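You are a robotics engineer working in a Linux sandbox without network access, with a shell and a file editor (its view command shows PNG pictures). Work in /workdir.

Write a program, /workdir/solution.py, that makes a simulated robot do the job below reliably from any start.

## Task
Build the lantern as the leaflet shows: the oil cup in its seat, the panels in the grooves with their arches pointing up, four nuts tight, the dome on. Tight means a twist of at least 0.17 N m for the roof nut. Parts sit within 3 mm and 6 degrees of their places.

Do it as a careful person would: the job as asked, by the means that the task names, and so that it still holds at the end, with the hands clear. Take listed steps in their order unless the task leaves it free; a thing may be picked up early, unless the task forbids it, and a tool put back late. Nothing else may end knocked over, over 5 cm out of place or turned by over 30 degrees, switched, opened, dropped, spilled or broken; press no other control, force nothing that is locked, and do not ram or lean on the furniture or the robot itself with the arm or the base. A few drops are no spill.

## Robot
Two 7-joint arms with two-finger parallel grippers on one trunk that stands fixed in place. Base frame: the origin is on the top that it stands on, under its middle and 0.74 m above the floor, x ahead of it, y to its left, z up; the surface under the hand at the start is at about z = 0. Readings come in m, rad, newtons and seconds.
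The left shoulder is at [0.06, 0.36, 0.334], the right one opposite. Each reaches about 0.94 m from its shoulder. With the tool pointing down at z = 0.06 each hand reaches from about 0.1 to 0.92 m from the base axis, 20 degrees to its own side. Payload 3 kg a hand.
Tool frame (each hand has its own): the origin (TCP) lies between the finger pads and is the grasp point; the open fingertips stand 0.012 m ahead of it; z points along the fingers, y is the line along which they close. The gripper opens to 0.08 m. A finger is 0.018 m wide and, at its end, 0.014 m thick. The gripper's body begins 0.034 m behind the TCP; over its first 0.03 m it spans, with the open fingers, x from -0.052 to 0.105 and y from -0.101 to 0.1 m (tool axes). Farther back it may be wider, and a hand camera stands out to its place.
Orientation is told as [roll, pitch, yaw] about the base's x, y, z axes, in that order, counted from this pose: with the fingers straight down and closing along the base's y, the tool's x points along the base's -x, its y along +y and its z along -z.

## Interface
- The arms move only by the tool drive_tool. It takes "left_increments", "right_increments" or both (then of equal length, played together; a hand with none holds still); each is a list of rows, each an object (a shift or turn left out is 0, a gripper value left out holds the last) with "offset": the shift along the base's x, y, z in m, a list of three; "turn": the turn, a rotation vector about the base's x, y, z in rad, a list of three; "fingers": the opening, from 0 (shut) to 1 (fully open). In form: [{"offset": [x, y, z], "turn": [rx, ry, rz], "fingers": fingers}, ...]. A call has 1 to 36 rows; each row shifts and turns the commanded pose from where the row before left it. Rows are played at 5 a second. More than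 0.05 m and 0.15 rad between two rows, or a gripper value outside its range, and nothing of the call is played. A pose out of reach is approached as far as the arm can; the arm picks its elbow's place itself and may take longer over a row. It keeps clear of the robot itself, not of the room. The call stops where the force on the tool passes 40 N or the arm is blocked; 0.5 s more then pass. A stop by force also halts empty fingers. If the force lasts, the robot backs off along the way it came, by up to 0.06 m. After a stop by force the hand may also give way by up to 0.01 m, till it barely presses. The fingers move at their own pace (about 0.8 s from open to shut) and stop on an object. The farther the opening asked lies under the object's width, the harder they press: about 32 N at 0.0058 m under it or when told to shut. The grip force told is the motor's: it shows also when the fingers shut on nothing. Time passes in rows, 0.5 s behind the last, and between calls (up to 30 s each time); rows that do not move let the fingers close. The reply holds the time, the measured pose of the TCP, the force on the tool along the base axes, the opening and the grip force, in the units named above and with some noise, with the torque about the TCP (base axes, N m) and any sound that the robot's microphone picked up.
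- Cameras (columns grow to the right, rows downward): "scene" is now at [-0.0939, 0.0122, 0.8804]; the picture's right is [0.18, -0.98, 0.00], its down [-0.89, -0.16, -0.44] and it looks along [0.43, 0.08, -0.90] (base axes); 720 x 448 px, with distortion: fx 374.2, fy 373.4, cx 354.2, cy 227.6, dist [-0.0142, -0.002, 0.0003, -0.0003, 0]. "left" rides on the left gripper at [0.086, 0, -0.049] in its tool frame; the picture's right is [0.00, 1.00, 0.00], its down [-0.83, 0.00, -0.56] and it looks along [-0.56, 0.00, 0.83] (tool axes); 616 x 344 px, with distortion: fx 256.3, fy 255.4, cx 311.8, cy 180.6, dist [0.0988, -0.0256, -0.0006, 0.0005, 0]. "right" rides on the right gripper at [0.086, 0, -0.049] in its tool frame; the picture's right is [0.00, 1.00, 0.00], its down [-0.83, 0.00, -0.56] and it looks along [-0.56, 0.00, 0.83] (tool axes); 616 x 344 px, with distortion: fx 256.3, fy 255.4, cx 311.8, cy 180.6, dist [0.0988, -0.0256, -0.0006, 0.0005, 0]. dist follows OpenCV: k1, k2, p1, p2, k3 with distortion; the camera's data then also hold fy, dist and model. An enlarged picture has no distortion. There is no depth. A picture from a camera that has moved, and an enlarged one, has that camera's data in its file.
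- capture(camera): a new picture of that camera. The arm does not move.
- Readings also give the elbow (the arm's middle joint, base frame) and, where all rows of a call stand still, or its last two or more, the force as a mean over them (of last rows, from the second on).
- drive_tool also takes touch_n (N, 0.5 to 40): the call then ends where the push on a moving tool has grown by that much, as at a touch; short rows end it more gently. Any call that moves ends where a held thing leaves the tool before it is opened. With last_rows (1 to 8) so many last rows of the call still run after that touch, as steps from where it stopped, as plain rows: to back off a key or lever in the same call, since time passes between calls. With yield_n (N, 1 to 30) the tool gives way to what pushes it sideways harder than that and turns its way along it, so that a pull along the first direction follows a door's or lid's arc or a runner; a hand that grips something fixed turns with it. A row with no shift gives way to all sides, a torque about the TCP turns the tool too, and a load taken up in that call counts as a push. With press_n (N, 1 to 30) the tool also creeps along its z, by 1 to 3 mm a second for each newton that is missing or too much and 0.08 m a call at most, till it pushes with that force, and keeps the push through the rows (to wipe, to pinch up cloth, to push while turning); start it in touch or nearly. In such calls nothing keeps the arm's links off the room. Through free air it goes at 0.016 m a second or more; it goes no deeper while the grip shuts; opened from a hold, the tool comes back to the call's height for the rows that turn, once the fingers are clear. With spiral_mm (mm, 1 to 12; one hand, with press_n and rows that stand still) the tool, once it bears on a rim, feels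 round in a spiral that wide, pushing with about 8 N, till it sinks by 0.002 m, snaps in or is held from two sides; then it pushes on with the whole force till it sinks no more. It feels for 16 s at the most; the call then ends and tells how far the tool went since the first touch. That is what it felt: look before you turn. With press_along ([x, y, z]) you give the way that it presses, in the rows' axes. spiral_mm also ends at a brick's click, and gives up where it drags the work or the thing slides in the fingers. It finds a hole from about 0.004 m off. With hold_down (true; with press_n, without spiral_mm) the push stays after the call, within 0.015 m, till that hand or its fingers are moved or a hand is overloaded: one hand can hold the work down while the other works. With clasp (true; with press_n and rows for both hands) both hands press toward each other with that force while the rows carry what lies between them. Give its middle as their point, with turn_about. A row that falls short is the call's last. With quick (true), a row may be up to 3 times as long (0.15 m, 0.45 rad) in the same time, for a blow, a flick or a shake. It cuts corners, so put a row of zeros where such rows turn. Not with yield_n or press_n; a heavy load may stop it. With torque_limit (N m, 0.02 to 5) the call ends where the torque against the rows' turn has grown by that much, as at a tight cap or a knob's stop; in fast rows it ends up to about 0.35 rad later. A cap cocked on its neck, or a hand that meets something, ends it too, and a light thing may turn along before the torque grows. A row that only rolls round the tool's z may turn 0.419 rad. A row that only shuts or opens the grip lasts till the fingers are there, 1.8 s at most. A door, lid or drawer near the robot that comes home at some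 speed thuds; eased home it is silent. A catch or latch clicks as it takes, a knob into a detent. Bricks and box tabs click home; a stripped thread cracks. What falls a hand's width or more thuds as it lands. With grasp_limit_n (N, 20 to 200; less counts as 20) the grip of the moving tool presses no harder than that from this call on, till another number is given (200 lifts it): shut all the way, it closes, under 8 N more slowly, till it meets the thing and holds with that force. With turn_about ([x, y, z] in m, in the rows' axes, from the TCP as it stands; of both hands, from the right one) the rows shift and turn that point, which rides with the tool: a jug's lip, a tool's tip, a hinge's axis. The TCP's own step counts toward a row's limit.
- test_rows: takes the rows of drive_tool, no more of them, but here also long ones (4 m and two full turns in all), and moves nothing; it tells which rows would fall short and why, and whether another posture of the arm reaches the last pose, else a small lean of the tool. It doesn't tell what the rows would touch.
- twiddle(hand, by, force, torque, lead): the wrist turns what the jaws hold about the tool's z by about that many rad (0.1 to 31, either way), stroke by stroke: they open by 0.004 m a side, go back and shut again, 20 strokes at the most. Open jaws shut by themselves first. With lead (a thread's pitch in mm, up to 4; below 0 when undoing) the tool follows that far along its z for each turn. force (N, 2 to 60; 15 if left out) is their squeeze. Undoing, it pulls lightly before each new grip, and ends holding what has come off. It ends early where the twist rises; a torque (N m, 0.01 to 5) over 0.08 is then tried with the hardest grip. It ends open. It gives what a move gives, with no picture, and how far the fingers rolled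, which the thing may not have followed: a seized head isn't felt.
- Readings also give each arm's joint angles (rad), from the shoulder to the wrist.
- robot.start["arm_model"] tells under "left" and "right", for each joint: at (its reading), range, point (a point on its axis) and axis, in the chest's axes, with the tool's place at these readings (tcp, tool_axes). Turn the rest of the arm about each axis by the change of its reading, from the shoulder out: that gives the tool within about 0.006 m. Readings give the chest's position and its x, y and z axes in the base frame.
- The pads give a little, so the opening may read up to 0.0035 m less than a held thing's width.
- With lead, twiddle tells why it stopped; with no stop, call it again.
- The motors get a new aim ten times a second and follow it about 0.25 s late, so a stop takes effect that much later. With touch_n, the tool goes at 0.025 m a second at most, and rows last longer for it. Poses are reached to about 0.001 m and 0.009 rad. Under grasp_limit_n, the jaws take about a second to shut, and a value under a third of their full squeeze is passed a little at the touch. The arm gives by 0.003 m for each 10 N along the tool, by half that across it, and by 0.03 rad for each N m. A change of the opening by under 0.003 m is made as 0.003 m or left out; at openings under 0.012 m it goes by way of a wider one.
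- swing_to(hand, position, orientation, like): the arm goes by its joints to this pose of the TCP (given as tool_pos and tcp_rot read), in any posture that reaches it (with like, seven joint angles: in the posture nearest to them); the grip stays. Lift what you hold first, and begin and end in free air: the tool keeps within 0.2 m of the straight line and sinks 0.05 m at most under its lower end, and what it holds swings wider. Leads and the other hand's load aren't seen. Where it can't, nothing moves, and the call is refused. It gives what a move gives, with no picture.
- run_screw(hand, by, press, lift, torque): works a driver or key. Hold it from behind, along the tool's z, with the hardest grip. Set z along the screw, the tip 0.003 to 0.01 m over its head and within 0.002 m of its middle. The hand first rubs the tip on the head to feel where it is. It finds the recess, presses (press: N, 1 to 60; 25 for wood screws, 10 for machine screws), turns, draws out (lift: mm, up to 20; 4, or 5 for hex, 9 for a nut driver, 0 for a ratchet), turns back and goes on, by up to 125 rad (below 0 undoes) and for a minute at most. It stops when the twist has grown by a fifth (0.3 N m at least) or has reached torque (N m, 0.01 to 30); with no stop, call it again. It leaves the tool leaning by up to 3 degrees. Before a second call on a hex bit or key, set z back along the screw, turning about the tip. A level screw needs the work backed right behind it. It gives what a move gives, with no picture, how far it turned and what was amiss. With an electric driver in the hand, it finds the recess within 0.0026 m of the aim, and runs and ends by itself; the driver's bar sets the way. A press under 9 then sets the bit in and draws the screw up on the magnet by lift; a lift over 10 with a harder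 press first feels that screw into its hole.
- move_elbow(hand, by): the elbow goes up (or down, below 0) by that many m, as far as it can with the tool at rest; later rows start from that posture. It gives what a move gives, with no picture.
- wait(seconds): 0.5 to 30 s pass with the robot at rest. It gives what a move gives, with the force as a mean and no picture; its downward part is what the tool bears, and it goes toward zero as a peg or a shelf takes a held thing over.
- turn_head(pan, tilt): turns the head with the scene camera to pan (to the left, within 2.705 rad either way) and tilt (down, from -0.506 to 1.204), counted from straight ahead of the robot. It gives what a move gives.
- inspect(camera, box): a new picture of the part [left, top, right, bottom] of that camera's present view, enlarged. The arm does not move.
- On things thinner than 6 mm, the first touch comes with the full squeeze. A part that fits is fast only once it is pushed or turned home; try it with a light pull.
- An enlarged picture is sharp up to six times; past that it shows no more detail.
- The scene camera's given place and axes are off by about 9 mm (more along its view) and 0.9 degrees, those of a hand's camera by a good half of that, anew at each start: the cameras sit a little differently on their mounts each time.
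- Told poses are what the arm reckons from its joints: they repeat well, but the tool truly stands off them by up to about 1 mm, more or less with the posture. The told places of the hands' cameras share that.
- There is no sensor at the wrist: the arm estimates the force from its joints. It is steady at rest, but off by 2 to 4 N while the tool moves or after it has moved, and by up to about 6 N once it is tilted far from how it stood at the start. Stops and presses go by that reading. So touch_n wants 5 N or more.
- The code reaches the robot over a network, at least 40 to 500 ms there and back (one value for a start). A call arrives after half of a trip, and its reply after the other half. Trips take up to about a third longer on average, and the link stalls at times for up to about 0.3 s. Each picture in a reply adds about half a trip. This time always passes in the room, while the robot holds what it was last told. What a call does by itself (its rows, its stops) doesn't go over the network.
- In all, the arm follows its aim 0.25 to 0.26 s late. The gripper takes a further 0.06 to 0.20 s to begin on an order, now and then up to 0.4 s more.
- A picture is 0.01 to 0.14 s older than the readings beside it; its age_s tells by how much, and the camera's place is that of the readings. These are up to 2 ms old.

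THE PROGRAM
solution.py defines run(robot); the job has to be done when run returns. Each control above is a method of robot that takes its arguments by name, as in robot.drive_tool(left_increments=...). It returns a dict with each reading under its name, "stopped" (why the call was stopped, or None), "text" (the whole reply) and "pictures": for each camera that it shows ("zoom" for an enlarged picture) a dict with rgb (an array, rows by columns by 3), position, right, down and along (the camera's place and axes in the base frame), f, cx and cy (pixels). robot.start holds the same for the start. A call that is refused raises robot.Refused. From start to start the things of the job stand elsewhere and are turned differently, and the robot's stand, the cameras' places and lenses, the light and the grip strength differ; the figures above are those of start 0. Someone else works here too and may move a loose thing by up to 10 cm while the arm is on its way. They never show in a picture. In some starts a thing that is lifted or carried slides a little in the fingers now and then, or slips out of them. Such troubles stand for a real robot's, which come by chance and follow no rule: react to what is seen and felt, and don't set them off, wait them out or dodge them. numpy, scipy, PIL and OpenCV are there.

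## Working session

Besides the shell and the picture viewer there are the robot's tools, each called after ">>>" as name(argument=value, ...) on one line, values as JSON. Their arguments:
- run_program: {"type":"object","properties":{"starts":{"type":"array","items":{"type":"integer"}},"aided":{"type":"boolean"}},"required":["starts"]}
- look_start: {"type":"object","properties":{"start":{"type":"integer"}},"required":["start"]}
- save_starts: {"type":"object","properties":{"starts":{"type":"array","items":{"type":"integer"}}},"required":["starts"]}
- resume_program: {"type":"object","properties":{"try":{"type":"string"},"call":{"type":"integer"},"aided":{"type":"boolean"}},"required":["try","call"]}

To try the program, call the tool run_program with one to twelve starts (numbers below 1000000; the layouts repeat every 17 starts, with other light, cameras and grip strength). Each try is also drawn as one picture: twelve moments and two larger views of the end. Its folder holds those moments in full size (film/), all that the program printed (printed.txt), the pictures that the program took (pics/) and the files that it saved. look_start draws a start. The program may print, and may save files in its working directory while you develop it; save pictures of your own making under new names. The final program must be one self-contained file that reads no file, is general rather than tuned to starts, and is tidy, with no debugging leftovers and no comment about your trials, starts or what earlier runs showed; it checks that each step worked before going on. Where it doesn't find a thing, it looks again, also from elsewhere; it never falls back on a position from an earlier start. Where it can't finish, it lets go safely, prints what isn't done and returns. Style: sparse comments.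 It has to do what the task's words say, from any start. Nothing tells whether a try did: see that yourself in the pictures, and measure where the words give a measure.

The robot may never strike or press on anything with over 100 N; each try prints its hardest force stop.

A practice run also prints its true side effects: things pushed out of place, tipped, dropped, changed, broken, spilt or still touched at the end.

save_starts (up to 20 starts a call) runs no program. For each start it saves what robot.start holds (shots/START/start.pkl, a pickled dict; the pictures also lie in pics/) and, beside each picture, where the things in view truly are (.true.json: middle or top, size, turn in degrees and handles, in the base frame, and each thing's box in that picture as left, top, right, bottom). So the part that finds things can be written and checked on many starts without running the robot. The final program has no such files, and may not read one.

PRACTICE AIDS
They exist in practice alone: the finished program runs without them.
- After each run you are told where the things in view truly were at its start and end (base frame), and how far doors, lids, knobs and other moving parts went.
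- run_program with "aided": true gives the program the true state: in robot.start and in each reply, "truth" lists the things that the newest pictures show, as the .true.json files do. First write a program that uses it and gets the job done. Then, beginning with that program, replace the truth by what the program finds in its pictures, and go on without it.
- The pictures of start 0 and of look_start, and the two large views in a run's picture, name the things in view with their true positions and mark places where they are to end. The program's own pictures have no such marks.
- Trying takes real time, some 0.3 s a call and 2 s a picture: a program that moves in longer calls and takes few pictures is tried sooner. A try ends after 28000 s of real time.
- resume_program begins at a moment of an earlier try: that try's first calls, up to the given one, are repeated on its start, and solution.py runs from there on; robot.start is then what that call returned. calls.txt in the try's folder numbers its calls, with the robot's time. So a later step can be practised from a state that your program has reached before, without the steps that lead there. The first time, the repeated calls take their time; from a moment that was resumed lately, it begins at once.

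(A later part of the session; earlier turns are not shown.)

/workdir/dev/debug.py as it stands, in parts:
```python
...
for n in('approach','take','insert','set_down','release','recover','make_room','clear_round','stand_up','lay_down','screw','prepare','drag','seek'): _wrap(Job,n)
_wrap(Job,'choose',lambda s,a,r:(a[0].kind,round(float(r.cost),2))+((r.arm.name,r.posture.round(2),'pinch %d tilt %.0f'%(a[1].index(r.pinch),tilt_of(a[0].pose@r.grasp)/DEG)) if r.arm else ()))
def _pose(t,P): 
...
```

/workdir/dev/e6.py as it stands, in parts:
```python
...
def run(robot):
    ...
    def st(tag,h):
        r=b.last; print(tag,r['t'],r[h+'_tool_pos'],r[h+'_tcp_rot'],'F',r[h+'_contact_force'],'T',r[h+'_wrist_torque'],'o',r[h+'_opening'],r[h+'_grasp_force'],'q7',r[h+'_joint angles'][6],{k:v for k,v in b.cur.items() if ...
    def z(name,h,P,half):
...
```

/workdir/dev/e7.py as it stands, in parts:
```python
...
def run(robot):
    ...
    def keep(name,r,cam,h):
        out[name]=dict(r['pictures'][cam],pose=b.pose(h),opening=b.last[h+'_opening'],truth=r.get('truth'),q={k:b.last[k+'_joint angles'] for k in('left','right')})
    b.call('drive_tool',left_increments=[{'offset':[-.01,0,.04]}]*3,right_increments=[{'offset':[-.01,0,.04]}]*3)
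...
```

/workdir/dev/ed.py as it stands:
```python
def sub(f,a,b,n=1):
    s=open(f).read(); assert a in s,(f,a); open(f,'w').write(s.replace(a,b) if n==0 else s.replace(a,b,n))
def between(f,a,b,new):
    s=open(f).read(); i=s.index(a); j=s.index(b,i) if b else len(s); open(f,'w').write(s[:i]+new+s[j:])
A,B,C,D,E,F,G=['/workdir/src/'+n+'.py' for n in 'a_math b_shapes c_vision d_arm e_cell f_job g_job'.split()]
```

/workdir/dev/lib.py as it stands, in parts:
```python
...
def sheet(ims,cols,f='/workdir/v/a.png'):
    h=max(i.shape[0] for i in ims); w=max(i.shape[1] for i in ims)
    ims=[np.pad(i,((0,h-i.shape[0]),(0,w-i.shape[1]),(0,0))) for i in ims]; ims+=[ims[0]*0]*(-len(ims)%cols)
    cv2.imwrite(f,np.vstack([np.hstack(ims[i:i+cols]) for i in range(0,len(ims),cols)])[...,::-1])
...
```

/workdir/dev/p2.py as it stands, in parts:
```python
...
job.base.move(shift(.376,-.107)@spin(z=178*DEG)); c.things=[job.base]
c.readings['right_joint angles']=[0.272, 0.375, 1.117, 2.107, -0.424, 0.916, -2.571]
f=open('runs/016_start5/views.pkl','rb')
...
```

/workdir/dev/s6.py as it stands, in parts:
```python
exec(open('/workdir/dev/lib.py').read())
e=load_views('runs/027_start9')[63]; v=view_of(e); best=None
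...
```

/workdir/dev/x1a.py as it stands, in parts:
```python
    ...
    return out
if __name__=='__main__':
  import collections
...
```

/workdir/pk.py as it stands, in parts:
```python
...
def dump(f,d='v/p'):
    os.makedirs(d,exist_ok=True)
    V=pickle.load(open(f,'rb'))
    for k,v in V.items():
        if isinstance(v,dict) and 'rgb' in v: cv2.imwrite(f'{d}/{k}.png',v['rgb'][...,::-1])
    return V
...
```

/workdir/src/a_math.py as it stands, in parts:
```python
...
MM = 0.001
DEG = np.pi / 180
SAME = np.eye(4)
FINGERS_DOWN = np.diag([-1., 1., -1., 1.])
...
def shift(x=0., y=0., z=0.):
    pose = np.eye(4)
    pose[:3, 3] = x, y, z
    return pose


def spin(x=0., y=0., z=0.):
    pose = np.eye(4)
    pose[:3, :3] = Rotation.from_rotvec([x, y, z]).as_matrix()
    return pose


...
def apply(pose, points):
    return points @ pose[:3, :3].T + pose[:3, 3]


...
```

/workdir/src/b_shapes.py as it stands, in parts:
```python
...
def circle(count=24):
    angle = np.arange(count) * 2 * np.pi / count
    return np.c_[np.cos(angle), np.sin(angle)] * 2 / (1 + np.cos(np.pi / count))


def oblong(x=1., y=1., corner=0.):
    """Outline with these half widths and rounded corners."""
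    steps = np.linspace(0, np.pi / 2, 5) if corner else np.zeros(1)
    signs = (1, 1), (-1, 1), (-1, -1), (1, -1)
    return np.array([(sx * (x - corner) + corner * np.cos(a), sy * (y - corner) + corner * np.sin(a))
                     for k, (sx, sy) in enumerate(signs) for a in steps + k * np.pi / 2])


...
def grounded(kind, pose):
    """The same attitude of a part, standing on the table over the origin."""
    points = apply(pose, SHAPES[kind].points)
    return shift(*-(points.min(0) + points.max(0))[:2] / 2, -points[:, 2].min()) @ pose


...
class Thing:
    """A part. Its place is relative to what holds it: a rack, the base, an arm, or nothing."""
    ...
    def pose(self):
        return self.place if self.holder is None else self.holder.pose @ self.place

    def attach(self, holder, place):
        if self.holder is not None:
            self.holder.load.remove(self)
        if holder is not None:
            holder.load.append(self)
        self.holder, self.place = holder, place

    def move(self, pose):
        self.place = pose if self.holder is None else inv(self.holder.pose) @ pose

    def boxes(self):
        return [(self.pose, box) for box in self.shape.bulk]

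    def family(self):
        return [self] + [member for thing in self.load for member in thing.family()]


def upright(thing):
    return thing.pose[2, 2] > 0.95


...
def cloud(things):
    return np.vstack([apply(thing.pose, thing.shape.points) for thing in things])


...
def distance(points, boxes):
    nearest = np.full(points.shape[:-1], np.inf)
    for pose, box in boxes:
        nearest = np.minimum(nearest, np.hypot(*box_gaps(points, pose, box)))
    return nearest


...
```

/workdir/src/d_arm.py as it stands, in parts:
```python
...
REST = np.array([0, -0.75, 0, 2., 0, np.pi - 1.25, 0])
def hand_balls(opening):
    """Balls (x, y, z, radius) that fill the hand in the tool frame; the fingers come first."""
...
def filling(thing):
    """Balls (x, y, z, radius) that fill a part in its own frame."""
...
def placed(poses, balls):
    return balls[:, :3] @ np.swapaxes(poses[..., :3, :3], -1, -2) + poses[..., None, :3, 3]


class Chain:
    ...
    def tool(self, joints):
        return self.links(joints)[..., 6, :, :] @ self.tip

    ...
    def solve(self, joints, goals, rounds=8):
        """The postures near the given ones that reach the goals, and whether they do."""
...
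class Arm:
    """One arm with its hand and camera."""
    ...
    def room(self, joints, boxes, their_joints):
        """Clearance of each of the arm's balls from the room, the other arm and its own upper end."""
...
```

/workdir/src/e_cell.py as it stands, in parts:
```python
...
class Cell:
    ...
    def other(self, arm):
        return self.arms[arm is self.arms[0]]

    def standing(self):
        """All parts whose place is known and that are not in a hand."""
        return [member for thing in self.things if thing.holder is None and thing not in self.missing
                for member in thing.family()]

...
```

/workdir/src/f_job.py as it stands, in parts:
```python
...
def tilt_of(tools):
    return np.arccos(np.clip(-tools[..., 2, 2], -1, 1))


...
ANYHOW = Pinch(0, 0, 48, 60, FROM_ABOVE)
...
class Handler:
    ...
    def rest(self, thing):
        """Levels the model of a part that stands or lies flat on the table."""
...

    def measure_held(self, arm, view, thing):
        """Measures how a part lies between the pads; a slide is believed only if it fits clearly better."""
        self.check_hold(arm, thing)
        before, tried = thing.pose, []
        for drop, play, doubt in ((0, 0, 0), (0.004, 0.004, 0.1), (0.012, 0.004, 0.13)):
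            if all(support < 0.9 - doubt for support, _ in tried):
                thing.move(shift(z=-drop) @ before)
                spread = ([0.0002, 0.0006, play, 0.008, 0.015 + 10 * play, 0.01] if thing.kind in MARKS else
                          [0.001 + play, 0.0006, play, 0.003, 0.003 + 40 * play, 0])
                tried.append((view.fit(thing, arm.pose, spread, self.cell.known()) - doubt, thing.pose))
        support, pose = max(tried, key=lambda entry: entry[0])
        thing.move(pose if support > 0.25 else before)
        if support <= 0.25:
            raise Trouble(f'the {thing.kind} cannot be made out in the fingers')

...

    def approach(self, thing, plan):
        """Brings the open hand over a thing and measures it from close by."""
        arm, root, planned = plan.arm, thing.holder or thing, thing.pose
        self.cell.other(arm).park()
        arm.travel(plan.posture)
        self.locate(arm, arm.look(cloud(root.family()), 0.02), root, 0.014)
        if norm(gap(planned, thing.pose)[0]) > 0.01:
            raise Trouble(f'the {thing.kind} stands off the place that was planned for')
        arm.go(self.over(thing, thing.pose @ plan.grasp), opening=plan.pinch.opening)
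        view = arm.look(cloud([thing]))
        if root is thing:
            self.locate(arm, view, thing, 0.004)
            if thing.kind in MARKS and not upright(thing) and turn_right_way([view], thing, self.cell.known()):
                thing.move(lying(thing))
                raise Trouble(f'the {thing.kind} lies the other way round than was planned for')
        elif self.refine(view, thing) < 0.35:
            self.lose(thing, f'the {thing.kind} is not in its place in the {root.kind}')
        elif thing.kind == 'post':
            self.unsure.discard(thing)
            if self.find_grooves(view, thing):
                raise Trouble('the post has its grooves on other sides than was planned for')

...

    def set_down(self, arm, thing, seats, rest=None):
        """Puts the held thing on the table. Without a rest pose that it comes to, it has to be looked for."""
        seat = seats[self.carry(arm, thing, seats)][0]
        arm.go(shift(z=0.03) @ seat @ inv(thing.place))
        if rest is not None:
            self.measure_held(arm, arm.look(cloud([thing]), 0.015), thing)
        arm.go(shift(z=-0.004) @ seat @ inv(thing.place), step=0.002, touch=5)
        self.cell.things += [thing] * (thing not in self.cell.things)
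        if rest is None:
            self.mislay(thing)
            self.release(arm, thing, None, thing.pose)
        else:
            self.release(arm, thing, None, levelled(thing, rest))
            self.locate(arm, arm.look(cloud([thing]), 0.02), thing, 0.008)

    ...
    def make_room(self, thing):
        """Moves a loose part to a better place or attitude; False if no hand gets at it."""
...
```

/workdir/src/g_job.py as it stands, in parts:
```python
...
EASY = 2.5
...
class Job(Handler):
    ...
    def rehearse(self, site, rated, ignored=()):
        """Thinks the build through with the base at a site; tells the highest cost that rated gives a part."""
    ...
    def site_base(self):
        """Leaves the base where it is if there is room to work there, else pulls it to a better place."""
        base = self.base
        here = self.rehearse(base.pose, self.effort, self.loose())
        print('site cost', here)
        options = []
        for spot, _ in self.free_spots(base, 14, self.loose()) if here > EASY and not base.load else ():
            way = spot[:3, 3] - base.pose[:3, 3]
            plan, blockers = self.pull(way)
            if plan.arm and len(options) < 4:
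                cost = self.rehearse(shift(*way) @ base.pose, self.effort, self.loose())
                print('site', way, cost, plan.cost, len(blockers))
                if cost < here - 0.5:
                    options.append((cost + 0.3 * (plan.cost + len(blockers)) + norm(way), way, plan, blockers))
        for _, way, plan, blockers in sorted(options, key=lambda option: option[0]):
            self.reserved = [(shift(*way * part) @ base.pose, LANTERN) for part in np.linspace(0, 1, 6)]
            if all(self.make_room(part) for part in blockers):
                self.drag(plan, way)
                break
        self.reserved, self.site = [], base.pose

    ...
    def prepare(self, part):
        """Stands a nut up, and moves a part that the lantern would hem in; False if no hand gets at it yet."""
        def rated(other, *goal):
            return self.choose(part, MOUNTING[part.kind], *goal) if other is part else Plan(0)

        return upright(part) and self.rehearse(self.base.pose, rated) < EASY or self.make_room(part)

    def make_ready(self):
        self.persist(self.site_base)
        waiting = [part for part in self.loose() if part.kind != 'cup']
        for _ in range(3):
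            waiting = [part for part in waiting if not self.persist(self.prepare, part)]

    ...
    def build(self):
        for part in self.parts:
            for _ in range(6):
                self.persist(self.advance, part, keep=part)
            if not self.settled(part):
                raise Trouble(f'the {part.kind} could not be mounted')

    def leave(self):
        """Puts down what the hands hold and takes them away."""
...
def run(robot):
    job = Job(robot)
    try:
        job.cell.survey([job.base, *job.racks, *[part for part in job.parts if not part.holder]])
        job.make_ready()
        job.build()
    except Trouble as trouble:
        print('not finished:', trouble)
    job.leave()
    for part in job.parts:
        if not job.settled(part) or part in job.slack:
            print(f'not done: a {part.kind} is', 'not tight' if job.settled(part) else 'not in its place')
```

>>> run_program(starts=[2,10,11,12,13,15,16], aided=true)

```text
start 2: the program ran to its end; ended at 44 s after 42 calls; force stops 0; side effects: none; picture: runs/031_start2/film.png
truly, at the start (base frame, m): lantern base middle [0.37, 0.021, 0.009], turned -120.0 degrees; oil cup middle [0.232, 0.004, 0.013], turned -139.0 degrees; lantern roof middle [0.147, -0.131, 0.009], turned 147.0 degrees; grooved post middle [0.207, 0.276, 0.064], turned -87.0 degrees; pierced panel middle [0.399, 0.226, 0.052], turned -101.0 degrees; grooved post middle [0.21, 0.224, 0.064], turned -87.0 degrees; pierced panel middle [0.438, 0.219, 0.052], turned -101.0 degrees; grooved post middle [0.213, 0.172, 0.064], turned -87.0 degrees; pierced panel middle [0.478, 0.211, 0.052], turned -101.0 degrees; grooved post middle [0.215, 0.12, 0.064], turned -87.0 degrees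; pierced panel middle [0.517, 0.203, 0.052], turned -101.0 degrees; lantern dome middle [0.261, -0.355, 0.039], turned 115.0 degrees; roof nut middle [0.439, -0.155, 0.012], turned -175.0 degrees; roof nut middle [0.375, -0.227, 0.012], turned 148.0 degrees; roof nut middle [0.25, -0.445, 0.012], turned -139.0 degrees; roof nut middle [0.259, -0.171, 0.012], turned -44.0 degrees
truly, at the end (base frame, m): lantern base middle [0.37, 0.021, 0.009], turned -120.0 degrees; oil cup middle [0.232, 0.004, 0.013], turned -139.0 degrees; lantern roof middle [0.147, -0.131, 0.009], turned 147.0 degrees; grooved post middle [0.207, 0.276, 0.064], turned -87.0 degrees; pierced panel middle [0.399, 0.226, 0.052], turned -101.0 degrees; grooved post middle [0.21, 0.224, 0.064], turned -87.0 degrees; pierced panel middle [0.438, 0.219, 0.052], turned -101.0 degrees; grooved post middle [0.213, 0.172, 0.064], turned -87.0 degrees; pierced panel middle [0.478, 0.211, 0.052], turned -101.0 degrees; grooved post middle [0.215, 0.12, 0.064], turned -87.0 degrees; pierced panel middle [0.517, 0.203, 0.052], turned -101.0 degrees; lantern dome middle [0.261, -0.355, 0.039], turned 115.0 degrees; roof nut middle [0.439, -0.155, 0.012], turned -175.0 degrees; roof nut middle [0.375, -0.227, 0.012], turned 148.0 degrees; roof nut middle [0.25, -0.445, 0.012], turned -139.0 degrees; roof nut middle [0.259, -0.171, 0.012], turned -44.0 degrees
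missing []

start 10: the program ran to its end; ended at 25 s after 23 calls; force stops 0; side effects: none; picture: runs/031_start10/film.png
truly, at the start (base frame, m): lantern base middle [0.363, 0.016, 0.009], turned -177.0 degrees; oil cup middle [0.202, 0.068, 0.013], turned 43.0 degrees; lantern roof middle [0.507, 0.01, 0.009], turned -89.0 degrees; grooved post middle [0.285, 0.341, 0.064], turned -108.0 degrees; pierced panel middle [0.474, 0.167, 0.052], turned -102.0 degrees; grooved post middle [0.269, 0.291, 0.064], turned -108.0 degrees; pierced panel middle [0.514, 0.159, 0.052], turned -102.0 degrees; grooved post middle [0.253, 0.242, 0.064], turned -108.0 degrees; pierced panel middle [0.553, 0.15, 0.052], turned -102.0 degrees; grooved post middle [0.238, 0.192, 0.064], turned -108.0 degrees; pierced panel middle [0.592, 0.142, 0.052], turned -102.0 degrees; lantern dome middle [0.409, -0.154, 0.039], turned -68.0 degrees; roof nut middle [0.274, -0.389, 0.012], turned -132.0 degrees; roof nut middle [0.305, -0.188, 0.012], turned -21.0 degrees; roof nut middle [0.205, -0.048, 0.012], turned -147.0 degrees; roof nut middle [0.45, -0.232, 0.012], turned -90.0 degrees
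truly, at the end (base frame, m): lantern base middle [0.363, 0.016, 0.009], turned -177.0 degrees; oil cup middle [0.202, 0.068, 0.013], turned 43.0 degrees; lantern roof middle [0.507, 0.01, 0.009], turned -89.0 degrees; grooved post middle [0.285, 0.341, 0.064], turned -108.0 degrees; pierced panel middle [0.474, 0.167, 0.052], turned -102.0 degrees; grooved post middle [0.269, 0.291, 0.064], turned -108.0 degrees; pierced panel middle [0.514, 0.159, 0.052], turned -102.0 degrees; grooved post middle [0.253, 0.242, 0.064], turned -108.0 degrees; pierced panel middle [0.553, 0.15, 0.052], turned -102.0 degrees; grooved post middle [0.238, 0.192, 0.064], turned -108.0 degrees; pierced panel middle [0.592, 0.142, 0.052], turned -102.0 degrees; lantern dome middle [0.409, -0.154, 0.039], turned -68.0 degrees; roof nut middle [0.274, -0.389, 0.012], turned -132.0 degrees; roof nut middle [0.305, -0.188, 0.012], turned -21.0 degrees; roof nut middle [0.205, -0.048, 0.012], turned -147.0 degrees; roof nut middle [0.45, -0.232, 0.012], turned -90.0 degrees
missing []

start 11: the program ran to its end; ended at 27 s after 27 calls; force stops 0; side effects: none; picture: runs/031_start11/film.png
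truly, at the start (base frame, m): lantern base middle [0.45, 0.021, 0.009], turned -126.0 degrees; oil cup middle [0.26, -0.09, 0.013], turned -122.0 degrees; lantern roof middle [0.464, -0.188, 0.009], turned -85.0 degrees; grooved post middle [0.249, 0.3, 0.064], turned -125.0 degrees; pierced panel middle [0.375, 0.223, 0.052], turned -107.0 degrees; grooved post middle [0.219, 0.258, 0.064], turned -125.0 degrees; pierced panel middle [0.413, 0.212, 0.052], turned -107.0 degrees; grooved post middle [0.19, 0.215, 0.064], turned -125.0 degrees; pierced panel middle [0.451, 0.2, 0.052], turned -107.0 degrees; grooved post middle [0.16, 0.172, 0.064], turned -125.0 degrees; pierced panel middle [0.49, 0.188, 0.052], turned -107.0 degrees; lantern dome middle [0.355, -0.403, 0.039], turned 165.0 degrees; roof nut middle [0.211, -0.325, 0.012], turned 178.0 degrees; roof nut middle [0.312, -0.186, 0.012], turned -77.0 degrees; roof nut middle [0.348, -0.278, 0.012], turned 53.0 degrees; roof nut middle [0.166, -0.064, 0.012], turned -168.0 degrees
truly, at the end (base frame, m): lantern base middle [0.45, 0.021, 0.009], turned -126.0 degrees; oil cup middle [0.26, -0.09, 0.013], turned -122.0 degrees; lantern roof middle [0.464, -0.188, 0.009], turned -85.0 degrees; grooved post middle [0.249, 0.3, 0.064], turned -125.0 degrees; pierced panel middle [0.375, 0.223, 0.052], turned -107.0 degrees; grooved post middle [0.219, 0.258, 0.064], turned -125.0 degrees; pierced panel middle [0.413, 0.212, 0.052], turned -107.0 degrees; grooved post middle [0.19, 0.215, 0.064], turned -125.0 degrees; pierced panel middle [0.451, 0.2, 0.052], turned -107.0 degrees; grooved post middle [0.16, 0.172, 0.064], turned -125.0 degrees; pierced panel middle [0.49, 0.188, 0.052], turned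 -107.0 degrees; lantern dome middle [0.355, -0.403, 0.039], turned 165.0 degrees; roof nut middle [0.211, -0.325, 0.012], turned 178.0 degrees; roof nut middle [0.312, -0.186, 0.012], turned -77.0 degrees; roof nut middle [0.348, -0.278, 0.012], turned 53.0 degrees; roof nut middle [0.166, -0.064, 0.012], turned -168.0 degrees
missing []

start 12: the program ran to its end; ended at 30 s after 25 calls; force stops 0; side effects: none; picture: runs/031_start12/film.png
truly, at the start (base frame, m): lantern base middle [0.29, 0.02, 0.009], turned -161.0 degrees; oil cup middle [0.455, -0.103, 0.013], turned 20.0 degrees; lantern roof middle [0.295, -0.197, 0.009], turned -91.0 degrees; grooved post middle [0.233, 0.319, 0.064], turned -94.0 degrees; pierced panel middle [0.409, 0.232, 0.052], turned -86.0 degrees; grooved post middle [0.229, 0.267, 0.064], turned -94.0 degrees; pierced panel middle [0.449, 0.234, 0.052], turned -86.0 degrees; grooved post middle [0.226, 0.215, 0.064], turned -94.0 degrees; pierced panel middle [0.488, 0.237, 0.052], turned -86.0 degrees; grooved post middle [0.222, 0.163, 0.064], turned -94.0 degrees; pierced panel middle [0.528, 0.239, 0.052], turned -86.0 degrees; lantern dome middle [0.312, -0.366, 0.039], turned -36.0 degrees; roof nut middle [0.397, -0.292, 0.012], turned -127.0 degrees; roof nut middle [0.444, -0.194, 0.012], turned 118.0 degrees; roof nut middle [0.34, -0.416, 0.012], turned -99.0 degrees; roof nut middle [0.452, -0.329, 0.012], turned -81.0 degrees
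truly, at the end (base frame, m): lantern base middle [0.29, 0.02, 0.009], turned -161.0 degrees; oil cup middle [0.455, -0.103, 0.013], turned 20.0 degrees; lantern roof middle [0.295, -0.197, 0.009], turned -91.0 degrees; grooved post middle [0.233, 0.319, 0.064], turned -94.0 degrees; pierced panel middle [0.409, 0.232, 0.052], turned -86.0 degrees; grooved post middle [0.229, 0.267, 0.064], turned -94.0 degrees; pierced panel middle [0.449, 0.234, 0.052], turned -86.0 degrees; grooved post middle [0.226, 0.215, 0.064], turned -94.0 degrees; pierced panel middle [0.488, 0.237, 0.052], turned -86.0 degrees; grooved post middle [0.222, 0.163, 0.064], turned -94.0 degrees; pierced panel middle [0.528, 0.239, 0.052], turned -86.0 degrees; lantern dome middle [0.312, -0.366, 0.039], turned -36.0 degrees; roof nut middle [0.397, -0.292, 0.012], turned -127.0 degrees; roof nut middle [0.444, -0.194, 0.012], turned 118.0 degrees; roof nut middle [0.34, -0.416, 0.012], turned -99.0 degrees; roof nut middle [0.452, -0.329, 0.012], turned -81.0 degrees
missing []

start 13: the program ran to its end; ended at 30 s after 23 calls; force stops 0; side effects: none; picture: runs/031_start13/film.png
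truly, at the start (base frame, m): lantern base middle [0.359, 0.181, 0.009], turned -32.0 degrees; oil cup middle [0.479, 0.23, 0.013], turned 138.0 degrees; lantern roof middle [0.364, -0.06, 0.009], turned 153.0 degrees; grooved post middle [0.283, 0.5, 0.064], turned -85.0 degrees; pierced panel middle [0.507, 0.423, 0.052], turned -67.0 degrees; grooved post middle [0.287, 0.448, 0.064], turned -85.0 degrees; pierced panel middle [0.544, 0.438, 0.052], turned -67.0 degrees; grooved post middle [0.291, 0.396, 0.064], turned -85.0 degrees; pierced panel middle [0.581, 0.454, 0.052], turned -67.0 degrees; grooved post middle [0.295, 0.344, 0.064], turned -85.0 degrees; pierced panel middle [0.618, 0.469, 0.052], turned -67.0 degrees; lantern dome middle [0.425, -0.213, 0.039], turned -88.0 degrees; roof nut middle [0.17, 0.121, 0.012], turned 11.0 degrees; roof nut middle [0.164, -0.047, 0.012], turned 74.0 degrees; roof nut middle [0.564, 0.21, 0.012], turned -165.0 degrees; roof nut middle [0.241, 0.2, 0.012], turned 162.0 degrees
truly, at the end (base frame, m): lantern base middle [0.359, 0.181, 0.009], turned -32.0 degrees; oil cup middle [0.479, 0.23, 0.013], turned 138.0 degrees; lantern roof middle [0.364, -0.06, 0.009], turned 153.0 degrees; grooved post middle [0.283, 0.5, 0.064], turned -85.0 degrees; pierced panel middle [0.507, 0.423, 0.052], turned -67.0 degrees; grooved post middle [0.287, 0.448, 0.064], turned -85.0 degrees; pierced panel middle [0.544, 0.438, 0.052], turned -67.0 degrees; grooved post middle [0.291, 0.396, 0.064], turned -85.0 degrees; pierced panel middle [0.581, 0.454, 0.052], turned -67.0 degrees; grooved post middle [0.295, 0.344, 0.064], turned -85.0 degrees; pierced panel middle [0.618, 0.469, 0.052], turned -67.0 degrees; lantern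 dome middle [0.425, -0.213, 0.039], turned -88.0 degrees; roof nut middle [0.17, 0.121, 0.012], turned 11.0 degrees; roof nut middle [0.164, -0.047, 0.012], turned 74.0 degrees; roof nut middle [0.564, 0.21, 0.012], turned -165.0 degrees; roof nut middle [0.241, 0.2, 0.012], turned 162.0 degrees
missing []

start 15: the program ran to its end; ended at 24 s after 23 calls; force stops 0; side effects: none; picture: runs/031_start15/film.png
truly, at the start (base frame, m): lantern base middle [0.293, 0.132, 0.009], turned 10.0 degrees; oil cup middle [0.248, -0.086, 0.013], turned 48.0 degrees; lantern roof middle [0.435, -0.057, 0.009], turned 77.0 degrees; grooved post middle [0.273, 0.396, 0.064], turned -101.0 degrees; pierced panel middle [0.461, 0.39, 0.052], turned -98.0 degrees; grooved post middle [0.263, 0.345, 0.064], turned -101.0 degrees; pierced panel middle [0.501, 0.384, 0.052], turned -98.0 degrees; grooved post middle [0.253, 0.294, 0.064], turned -101.0 degrees; pierced panel middle [0.541, 0.379, 0.052], turned -98.0 degrees; grooved post middle [0.243, 0.243, 0.064], turned -101.0 degrees; pierced panel middle [0.58, 0.373, 0.052], turned -98.0 degrees; lantern dome middle [0.415, -0.308, 0.039], turned 165.0 degrees; roof nut middle [0.329, -0.168, 0.012], turned 11.0 degrees; roof nut middle [0.399, -0.205, 0.012], turned -77.0 degrees; roof nut middle [0.433, 0.16, 0.012], turned 38.0 degrees; roof nut middle [0.474, -0.234, 0.012], turned 74.0 degrees
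truly, at the end (base frame, m): lantern base middle [0.293, 0.132, 0.009], turned 10.0 degrees; oil cup middle [0.248, -0.086, 0.013], turned 48.0 degrees; lantern roof middle [0.435, -0.057, 0.009], turned 77.0 degrees; grooved post middle [0.273, 0.396, 0.064], turned -101.0 degrees; pierced panel middle [0.461, 0.39, 0.052], turned -98.0 degrees; grooved post middle [0.263, 0.345, 0.064], turned -101.0 degrees; pierced panel middle [0.501, 0.384, 0.052], turned -98.0 degrees; grooved post middle [0.253, 0.294, 0.064], turned -101.0 degrees; pierced panel middle [0.541, 0.379, 0.052], turned -98.0 degrees; grooved post middle [0.243, 0.243, 0.064], turned -101.0 degrees; pierced panel middle [0.58, 0.373, 0.052], turned -98.0 degrees; lantern dome middle [0.415, -0.308, 0.039], turned 165.0 degrees; roof nut middle [0.329, -0.168, 0.012], turned 11.0 degrees; roof nut middle [0.399, -0.205, 0.012], turned -77.0 degrees; roof nut middle [0.433, 0.16, 0.012], turned 38.0 degrees; roof nut middle [0.474, -0.234, 0.012], turned 74.0 degrees
missing []

start 16: the program ran to its end; ended at 27 s after 25 calls; force stops 0; side effects: none; picture: runs/031_start16/film.png
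truly, at the start (base frame, m): lantern base middle [0.353, 0.045, 0.009], turned 124.0 degrees; oil cup middle [0.407, -0.168, 0.013], turned -78.0 degrees; lantern roof middle [0.538, -0.058, 0.009], turned 65.0 degrees; grooved post middle [0.239, 0.421, 0.064], turned -98.0 degrees; pierced panel middle [0.329, 0.231, 0.052], turned -108.0 degrees; grooved post middle [0.232, 0.37, 0.064], turned -98.0 degrees; pierced panel middle [0.367, 0.219, 0.052], turned -108.0 degrees; grooved post middle [0.225, 0.318, 0.064], turned -98.0 degrees; pierced panel middle [0.406, 0.207, 0.052], turned -108.0 degrees; grooved post middle [0.218, 0.267, 0.064], turned -98.0 degrees; pierced panel middle [0.444, 0.194, 0.052], turned -108.0 degrees; lantern dome middle [0.288, -0.184, 0.039], turned 146.0 degrees; roof nut middle [0.214, 0.012, 0.012], turned -11.0 degrees; roof nut middle [0.215, -0.039, 0.012], turned 172.0 degrees; roof nut middle [0.261, -0.349, 0.012], turned 117.0 degrees; roof nut middle [0.384, -0.225, 0.012], turned 160.0 degrees
truly, at the end (base frame, m): lantern base middle [0.353, 0.045, 0.009], turned 124.0 degrees; oil cup middle [0.407, -0.168, 0.013], turned -78.0 degrees; lantern roof middle [0.538, -0.058, 0.009], turned 65.0 degrees; grooved post middle [0.239, 0.421, 0.064], turned -98.0 degrees; pierced panel middle [0.329, 0.231, 0.052], turned -108.0 degrees; grooved post middle [0.232, 0.37, 0.064], turned -98.0 degrees; pierced panel middle [0.367, 0.219, 0.052], turned -108.0 degrees; grooved post middle [0.225, 0.318, 0.064], turned -98.0 degrees; pierced panel middle [0.406, 0.207, 0.052], turned -108.0 degrees; grooved post middle [0.218, 0.267, 0.064], turned -98.0 degrees; pierced panel middle [0.444, 0.194, 0.052], turned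 -108.0 degrees; lantern dome middle [0.288, -0.184, 0.039], turned 146.0 degrees; roof nut middle [0.214, 0.012, 0.012], turned -11.0 degrees; roof nut middle [0.215, -0.039, 0.012], turned 172.0 degrees; roof nut middle [0.261, -0.349, 0.012], turned 117.0 degrees; roof nut middle [0.384, -0.225, 0.012], turned 160.0 degrees
missing []
```

```bash
cd /workdir; python3 - <<'EOF'
import glob,pickle,re
S={}
for r in sorted(glob.glob('runs/02[45]_*')+glob.glob('runs/031_*')):
    n=int(r.split('start')[1]); l=open(r+'/states.txt').readline(); d=eval(l.split(' ',1)[1]); S[n]=d
    print(n,len(d['missing']),end='; ')
pickle.dump(S,open('dev/layouts.pkl','wb'))
EOF
cat > dev/kin.py <<'EOF'
# kinematic harness: python3 dev/kin.py [-v] seeds   (seed<17: real layout; else a shuffled one)
import os; os.environ['OMP_NUM_THREADS']=os.environ['OPENBLAS_NUM_THREADS']='1'
exec(open('/workdir/dev/lib.py').read())
import builtins,traceback
S=pickle.load(open('/workdir/dev/layouts.pkl','rb')); VERB='-v' in sys.argv; OUT=[]
def print(*a):
    s=' '.join(('%.2f'%x if isinstance(x,float) else str(x)) for x in a)
    if VERB: builtins.print('   ',s)
    if s.startswith(('trouble','not ','the ','site cost','!')) and s not in OUT[-2:]: OUT.append(s)
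class Fake:
    class Refused(Exception): pass
    def __init__(s,n): s.start=pickle.load(open('/workdir/shots/%d/start.pkl'%n,'rb')); s.n=0
    def put(s,arm,j,op=None):
        T=arm.chain.tool(j); r={arm.name+'_joint angles':j.tolist(),arm.name+'_tool_pos':T[:3,3].tolist(),arm.name+'_tcp_rot':Rotation.from_matrix((T@FINGERS_DOWN)[:3,:3]).as_euler('xyz').tolist(),'stopped':None}
        if op is not None: r[arm.name+'_opening']=op
        s.n+=1; return r
    def swing_to(s,hand,position,orientation,like): return s.put(s.job.cell.arms[hand=='right'],np.array(like))
    def twiddle(s,**k): return {'stopped':'twist'}
    def drive_tool(s,left_increments=None,right_increments=None,**k):
        c=s.job.cell; arm=c.arms[left_increments is None]; T=arm.pose; j=arm.joints; op=arm.opening
        for row in left_increments or right_increments:
            if norm(row.get('offset',[0]))>.05 or norm(row.get('turn',[0]))>.419: raise s.Refused('long row')
            R=spin(*row.get('turn',[0,0,0])); T=T.copy(); T[:3,:3]=R[:3,:3]@T[:3,:3]; T[:3,3]+=row.get('offset',[0,0,0])
            if 'fingers' in row: op=max(row['fingers']*.08,s.width if row['fingers']==0 else 0)
            j=arm.chain.solve(j[None],T[None],12)[0][0]
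            b=hand_balls(op); sp=placed(arm.chain.tool(j),b); d=(np.minimum(distance(sp,c.boxes([s.target])),sp[:,2])-b[:,3])
            col=(distance(sp,c.columns)-b[:,3]).min(); a=arm.room(j,c.boxes(),c.other(arm).joints).min()
            if d[8:].min()<-.001 or d[:8].min()<-.004 or a<0 or col<0: print('!clash %s %s hand %.0f finger %.0f arm %.0f col %.0f'%(s.target.kind,sys._getframe(4).f_code.co_name,d[8:].min()/MM,d[:8].min()/MM,a/MM,col/MM))
        return s.put(arm,j,op)
Arm.look=lambda s,*a,**k:None
for n in('locate','measure_held','sight','verify'): setattr(Job,n,lambda s,*a:None)
Job.refine=lambda s,*a:1; Job.find_grooves=lambda s,*a:False
turn_right_way=lambda *a:False
def _seek(s,p): s.cell.missing.remove(p); p.move(shift(*p.pose[:2,3])@grounded(p.kind,p.pose)); s.rest(p)
Job.seek=_seek
def wrap(name,pre):
    f=getattr(Job,name)
    def g(s,*a,**k): pre(s,*a); return f(s,*a,**k)
    setattr(Job,name,g)
def _ap(s,t,plan):
    r=s.cell.robot; r.target=t; r.width=plan.pinch.width or .025
    print('approach',t.kind,plan.arm.name,plan.cost,'tilt %.0f'%(tilt_of(t.pose@plan.grasp)/DEG),t.pose[:3,3])
    if plan.cost>3.5: print('!dear',t.kind,plan.cost)
    if plan.pinch is ANYHOW: print('!anyhow')
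wrap('approach',_ap); wrap('drag',lambda s,p,w:print('!drag',(w[:2]*100).round()))
wrap('set_down',lambda s,a,t,*r:(t.kind!='nut' or upright(t)) and print('!moved',t.kind))
def make(seed):
    n=seed%17; d=S[n]; r=Fake(n); job=r.job=Job(r); c=job.cell; E=c.arms+[job.base]+job.racks+job.parts
    for t,(h,p) in zip(E[2:],d['things']): t.attach(None if h is None else E[h],np.array(p))
    c.things=[E[k] for k in d['listed']]; c.far,c.left,c.right=d['edges']; c.leaflet=[Thing('leaflet',np.array(p)) for p in d['leaflet']]
    c.fixtures=[(np.array(p),tuple(b)) for p,b in d['fix']]; c.fixtures[2:4]=[(shift(-0.01), (0.06, 0.05, 0.05, 0, 0.9)), (SAME, (0.07, 0.07, 0.07, 0, 0.03))]
    for a in c.arms: c.readings.update(r.put(a,REST,.08))
    rg=np.random.default_rng(seed)
    if seed>=17:
        for t in c.things*2:
            b=t.pose
            for _ in range(50):
                w=rg.normal(size=2); w*=rg.uniform(0,.07)/norm(w); t.move(shift(*w)@shift(*b[:2,3])@spin(z=rg.uniform(-3,3)*(.05 if t.load else 1))@shift(*-b[:2,3])@b)
                P=placed(t.pose,filling(t))
                if distance(P,c.boxes(t.family())).min()>.035 and distance(P,c.columns).min()>.03 and .14<t.pose[0,3]<.6: break
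            else: t.move(b)
    return job,rg
def go(seed):
    job,rg=make(seed); t=time.time(); OUT.clear()
    try: job.make_ready(); job.build(); job.leave()
    except Trouble as e: print('not finished:',e)
    except Exception: builtins.print(traceback.format_exc())
    builtins.print(seed,'OK' if all(map(job.settled,job.parts)) else 'FAIL','%ds'%(time.time()-t),job.cell.robot.n,' | '.join(OUT)[:700],flush=True)
if __name__=='__main__' and 'kin.py' in sys.argv[0]:
    import multiprocessing as mp
    seeds=[k for a in sys.argv[1:] if a!='-v' for k in (range(*map(int,a.split(':'))) if ':' in a else [int(a)])]
    with mp.Pool(2) as p: p.map(go,seeds,1)
EOF
python3 dev/kin.py -v 5 2>&1 | cut -c1-200 | tail -70
```

```text
5 0; 9 0; 0 0; 1 0; 14 0; 3 0; 4 0; 6 0; 7 0; 8 0; 10 0; 11 0; 12 0; 13 0; 15 0; 16 0; 2 0;     site cost 2.34
    approach nut right 4.58 tilt 49 [ 0.24 -0.4   0.01]
    !dear nut 4.58
    approach nut left 3.53 tilt 0 [ 0.26 -0.17  0.01]
    !dear nut 3.53
    approach nut left 4.92 tilt 31 [ 0.47 -0.31  0.01]
    !dear nut 4.92
    approach nut left 3.38 tilt 0 [ 0.3  -0.22  0.01]
    approach cup left 0.11 tilt 0 [ 0.19 -0.1  -0.  ]
    cup left [ 0.  0. -4.] [0. 0. 0.]
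    approach post right 1.48 tilt 0 [0.24 0.28 0.01]
    post left [ 0. -0. -4.] [0. 0. 0.]
    approach post right 1.42 tilt 12 [0.21 0.23 0.01]
    post left [-0. -0. -4.] [0. 0. 0.]
    approach post right 0.99 tilt 0 [0.19 0.19 0.01]
    post left [ 0. -0. -4.] [0. 0. 0.]
    approach post right 2.20 tilt 24 [0.16 0.14 0.01]
    post left [ 0. -0. -4.] [0. 0. 0.]
    approach panel left 0.70 tilt 0 [0.59 0.16 0.01]
    panel left [ 0.  0. -4.] [0. 0. 0.]
    approach panel left 0.46 tilt 0 [0.55 0.15 0.01]
    panel left [ 0.  0. -4.] [0. 0. 0.]
    approach panel left 0.46 tilt 0 [0.51 0.14 0.01]
    panel left [-0. -0. -4.] [0. 0. 0.]
    approach panel left 0.22 tilt 0 [0.47 0.12 0.01]
    panel left [-0.  0. -4.] [0. 0. 0.]
    approach roof left 0.41 tilt 0 [ 0.55 -0.05  0.  ]
    roof left [ 0.  0. -4.] [0. 0. 0.]
    approach nut right 1.01 tilt 0 [0.32 0.1  0.  ]
    nut left [0. 0. 4.] [0. 0. 0.]
    twiddle twist
    approach nut left 4.11 tilt 31 [0.49 0.35 0.01]
    !dear nut 4.11
    approach nut right 1.37 tilt 0 [0.44 0.26 0.  ]
    nut left [0. 0. 4.] [0. 0. 0.]
    twiddle twist
    approach nut right 1.44 tilt 0 [0.22 0.02 0.  ]
    nut left [0. 0. 4.] [0. 0. 0.]
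    twiddle twist
    approach nut right 2.87 tilt 0 [0.41 0.05 0.01]
    approach nut right 3.75 tilt 49 [0.36 0.1  0.01]
    !dear nut 3.75
    approach nut right 1.51 tilt 0 [0.36 0.12 0.  ]
    nut left [0. 0. 4.] [0. 0. 0.]
    twiddle twist
    approach dome left 0.29 tilt 0 [ 0.3  -0.32  0.  ]
    dome left [ 0.  0. -4.] [0. 0. 0.]
5 OK 51s 455 site cost 2.34 | !dear nut 4.58 | !dear nut 3.53 | !dear nut 4.92 | !dear nut 4.11 | !dear nut 3.75
```

```bash
cd /workdir; python3 - <<'EOF'
exec(open('/workdir/dev/ed.py').read())
sub(G,"return upright(part) and self.rehearse(self.base.pose, rated) < EASY or self.make_room(part)","return upright(part) and self.rehearse(self.base.pose, rated) < EASY or self.make_room(part) and upright(part)")
sub('/workdir/dev/kin.py',"plan.cost>3.5","plan.cost>(3.5 if upright(t) else 5.5)")
sub('/workdir/dev/kin.py',"lambda s,a,t,*r:(t.kind!='nut' or upright(t)) and print('!moved',t.kind))","lambda s,a,t,seats,*r:(t.kind!='nut' or upright(t) or seats[0][0][2,2]<.5) and print('!moved',t.kind,t.pose[:2,3]))")
EOF
timeout 570 python3 dev/kin.py 0:17 2>&1 | cut -c1-500
```

```text
1 FAIL 91s 137 site cost inf | !moved nut [0.1 0.1] | trouble: no hand can bring the post to its place | not finished: too many troubles in one step
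2 OK 51s 447 site cost 2.02 | !anyhow | !moved nut [ 0.26 -0.43] | !moved nut [ 0.45 -0.16] | !moved nut [ 0.51 -0.09]
3 OK 46s 415 site cost 2.44 | !moved nut [ 0.48 -0.41]
0 OK 197s 430 site cost 3.07 | !moved nut [0.26 0.01] | !anyhow | !moved nut [ 0.48 -0.21]
4 OK 48s 449 site cost 2.17 | !moved nut [ 0.22 -0.1 ] | !moved nut [ 0.31 -0.23] | trouble: no clear way for the right arm
5 OK 50s 457 site cost 2.34 | !moved nut [ 0.26 -0.17] | !moved nut [ 0.3  -0.22] | !moved nut [0.49 0.35]
6 OK 63s 528 site cost 2.23 | !moved nut [0.21 0.08] | !anyhow | !moved nut [0.15 0.27] | !moved nut [0.51 0.14] | !moved nut [ 0.29 -0.03] | trouble: no clear way for the left arm | !moved roof [0.35 0.09]
7 OK 52s 457 site cost 2.24 | !moved nut [ 0.17 -0.22] | !moved nut [ 0.3  -0.32] | !moved nut [ 0.37 -0.12]
9 FAIL 14s 37 site cost 0.97 | !dear nut 6.84 | trouble: the right hand fell short of its goal | !moved nut [ 0.41 -0.28] | trouble: the nut cannot be brought to its place as it is held | not finished: too many troubles in one step
10 OK 47s 466 site cost 1.19 | !moved nut [ 0.28 -0.38] | !anyhow | !moved nut [ 0.45 -0.22] | !moved nut [ 0.62 -0.07]
8 FAIL 109s 46 site cost inf | !drag [11. -1.] | !moved nut [ 0.2  -0.23] | !anyhow | trouble: no clear way for the right arm | !moved nut [ 0.39 -0.39] | trouble: the right hand fell short of its goal | not finished: too many troubles in one step
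11 OK 52s 426 site cost 1.62 | !moved nut [ 0.18 -0.06] | !moved nut [0.39 0.29]
12 OK 53s 463 site cost 2.15 | !dear nut 6.94 | !moved nut [ 0.44 -0.31] | !clash nut set_down hand -1 finger 1 arm 22 col 444 | !clash nut release hand -1 finger 1 arm 22 col 444 | !moved nut [ 0.4  -0.28] | trouble: no clear way for the left arm
14 OK 96s 474 site cost inf | !moved roof [ 0.48 -0.1 ] | !drag [20.  4.] | !moved nut [ 0.34 -0.52] | !moved nut [ 0.34 -0.26]
```

```bash
cd /workdir; cat > dev/map.py <<'EOF'
exec(open('/workdir/dev/kin.py').read().split("if __name__=='__main__' and")[0])
def plan_view(job,label=''):
    im=np.full((330,520,3),255,np.uint8); px=lambda P:np.c_[260-P[:,1]*400,320-P[:,0]*400].astype(np.int32); c=job.cell
    for pose,b in c.fixtures+c.columns:
        cv2.fillPoly(im,[px(apply(pose,np.c_[oblong(b[0],b[1],b[2]),np.zeros(len(oblong(b[0],b[1],b[2])))]))],(200,200,200))
    for t in c.standing(): cv2.fillConvexPoly(im,cv2.convexHull(px(cloud([t]))),{'base':(200,0,0),'nut':(0,0,220),'roof':(0,160,0),'post':(0,0,0),'panel':(0,0,0),'cup':(220,0,220)}.get(t.kind,(220,170,60)))
    for x in np.arange(.1,.8,.1):
        for y in np.arange(-.6,.61,.1): cv2.circle(im,tuple(px(np.array([[x,y]]))[0].tolist()),1+(abs(y)<.01),(120,120,120),-1)
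    cv2.putText(im,str(label),(5,20),0,.6,(0,0,0)); return im
if 'map.py' in sys.argv[0]: sheet([plan_view(make(int(a))[0],a) for a in sys.argv[1:]],3)
EOF
python3 dev/map.py 0 1 8 9 14 13 12 6 2
```

```text
(no output)
```

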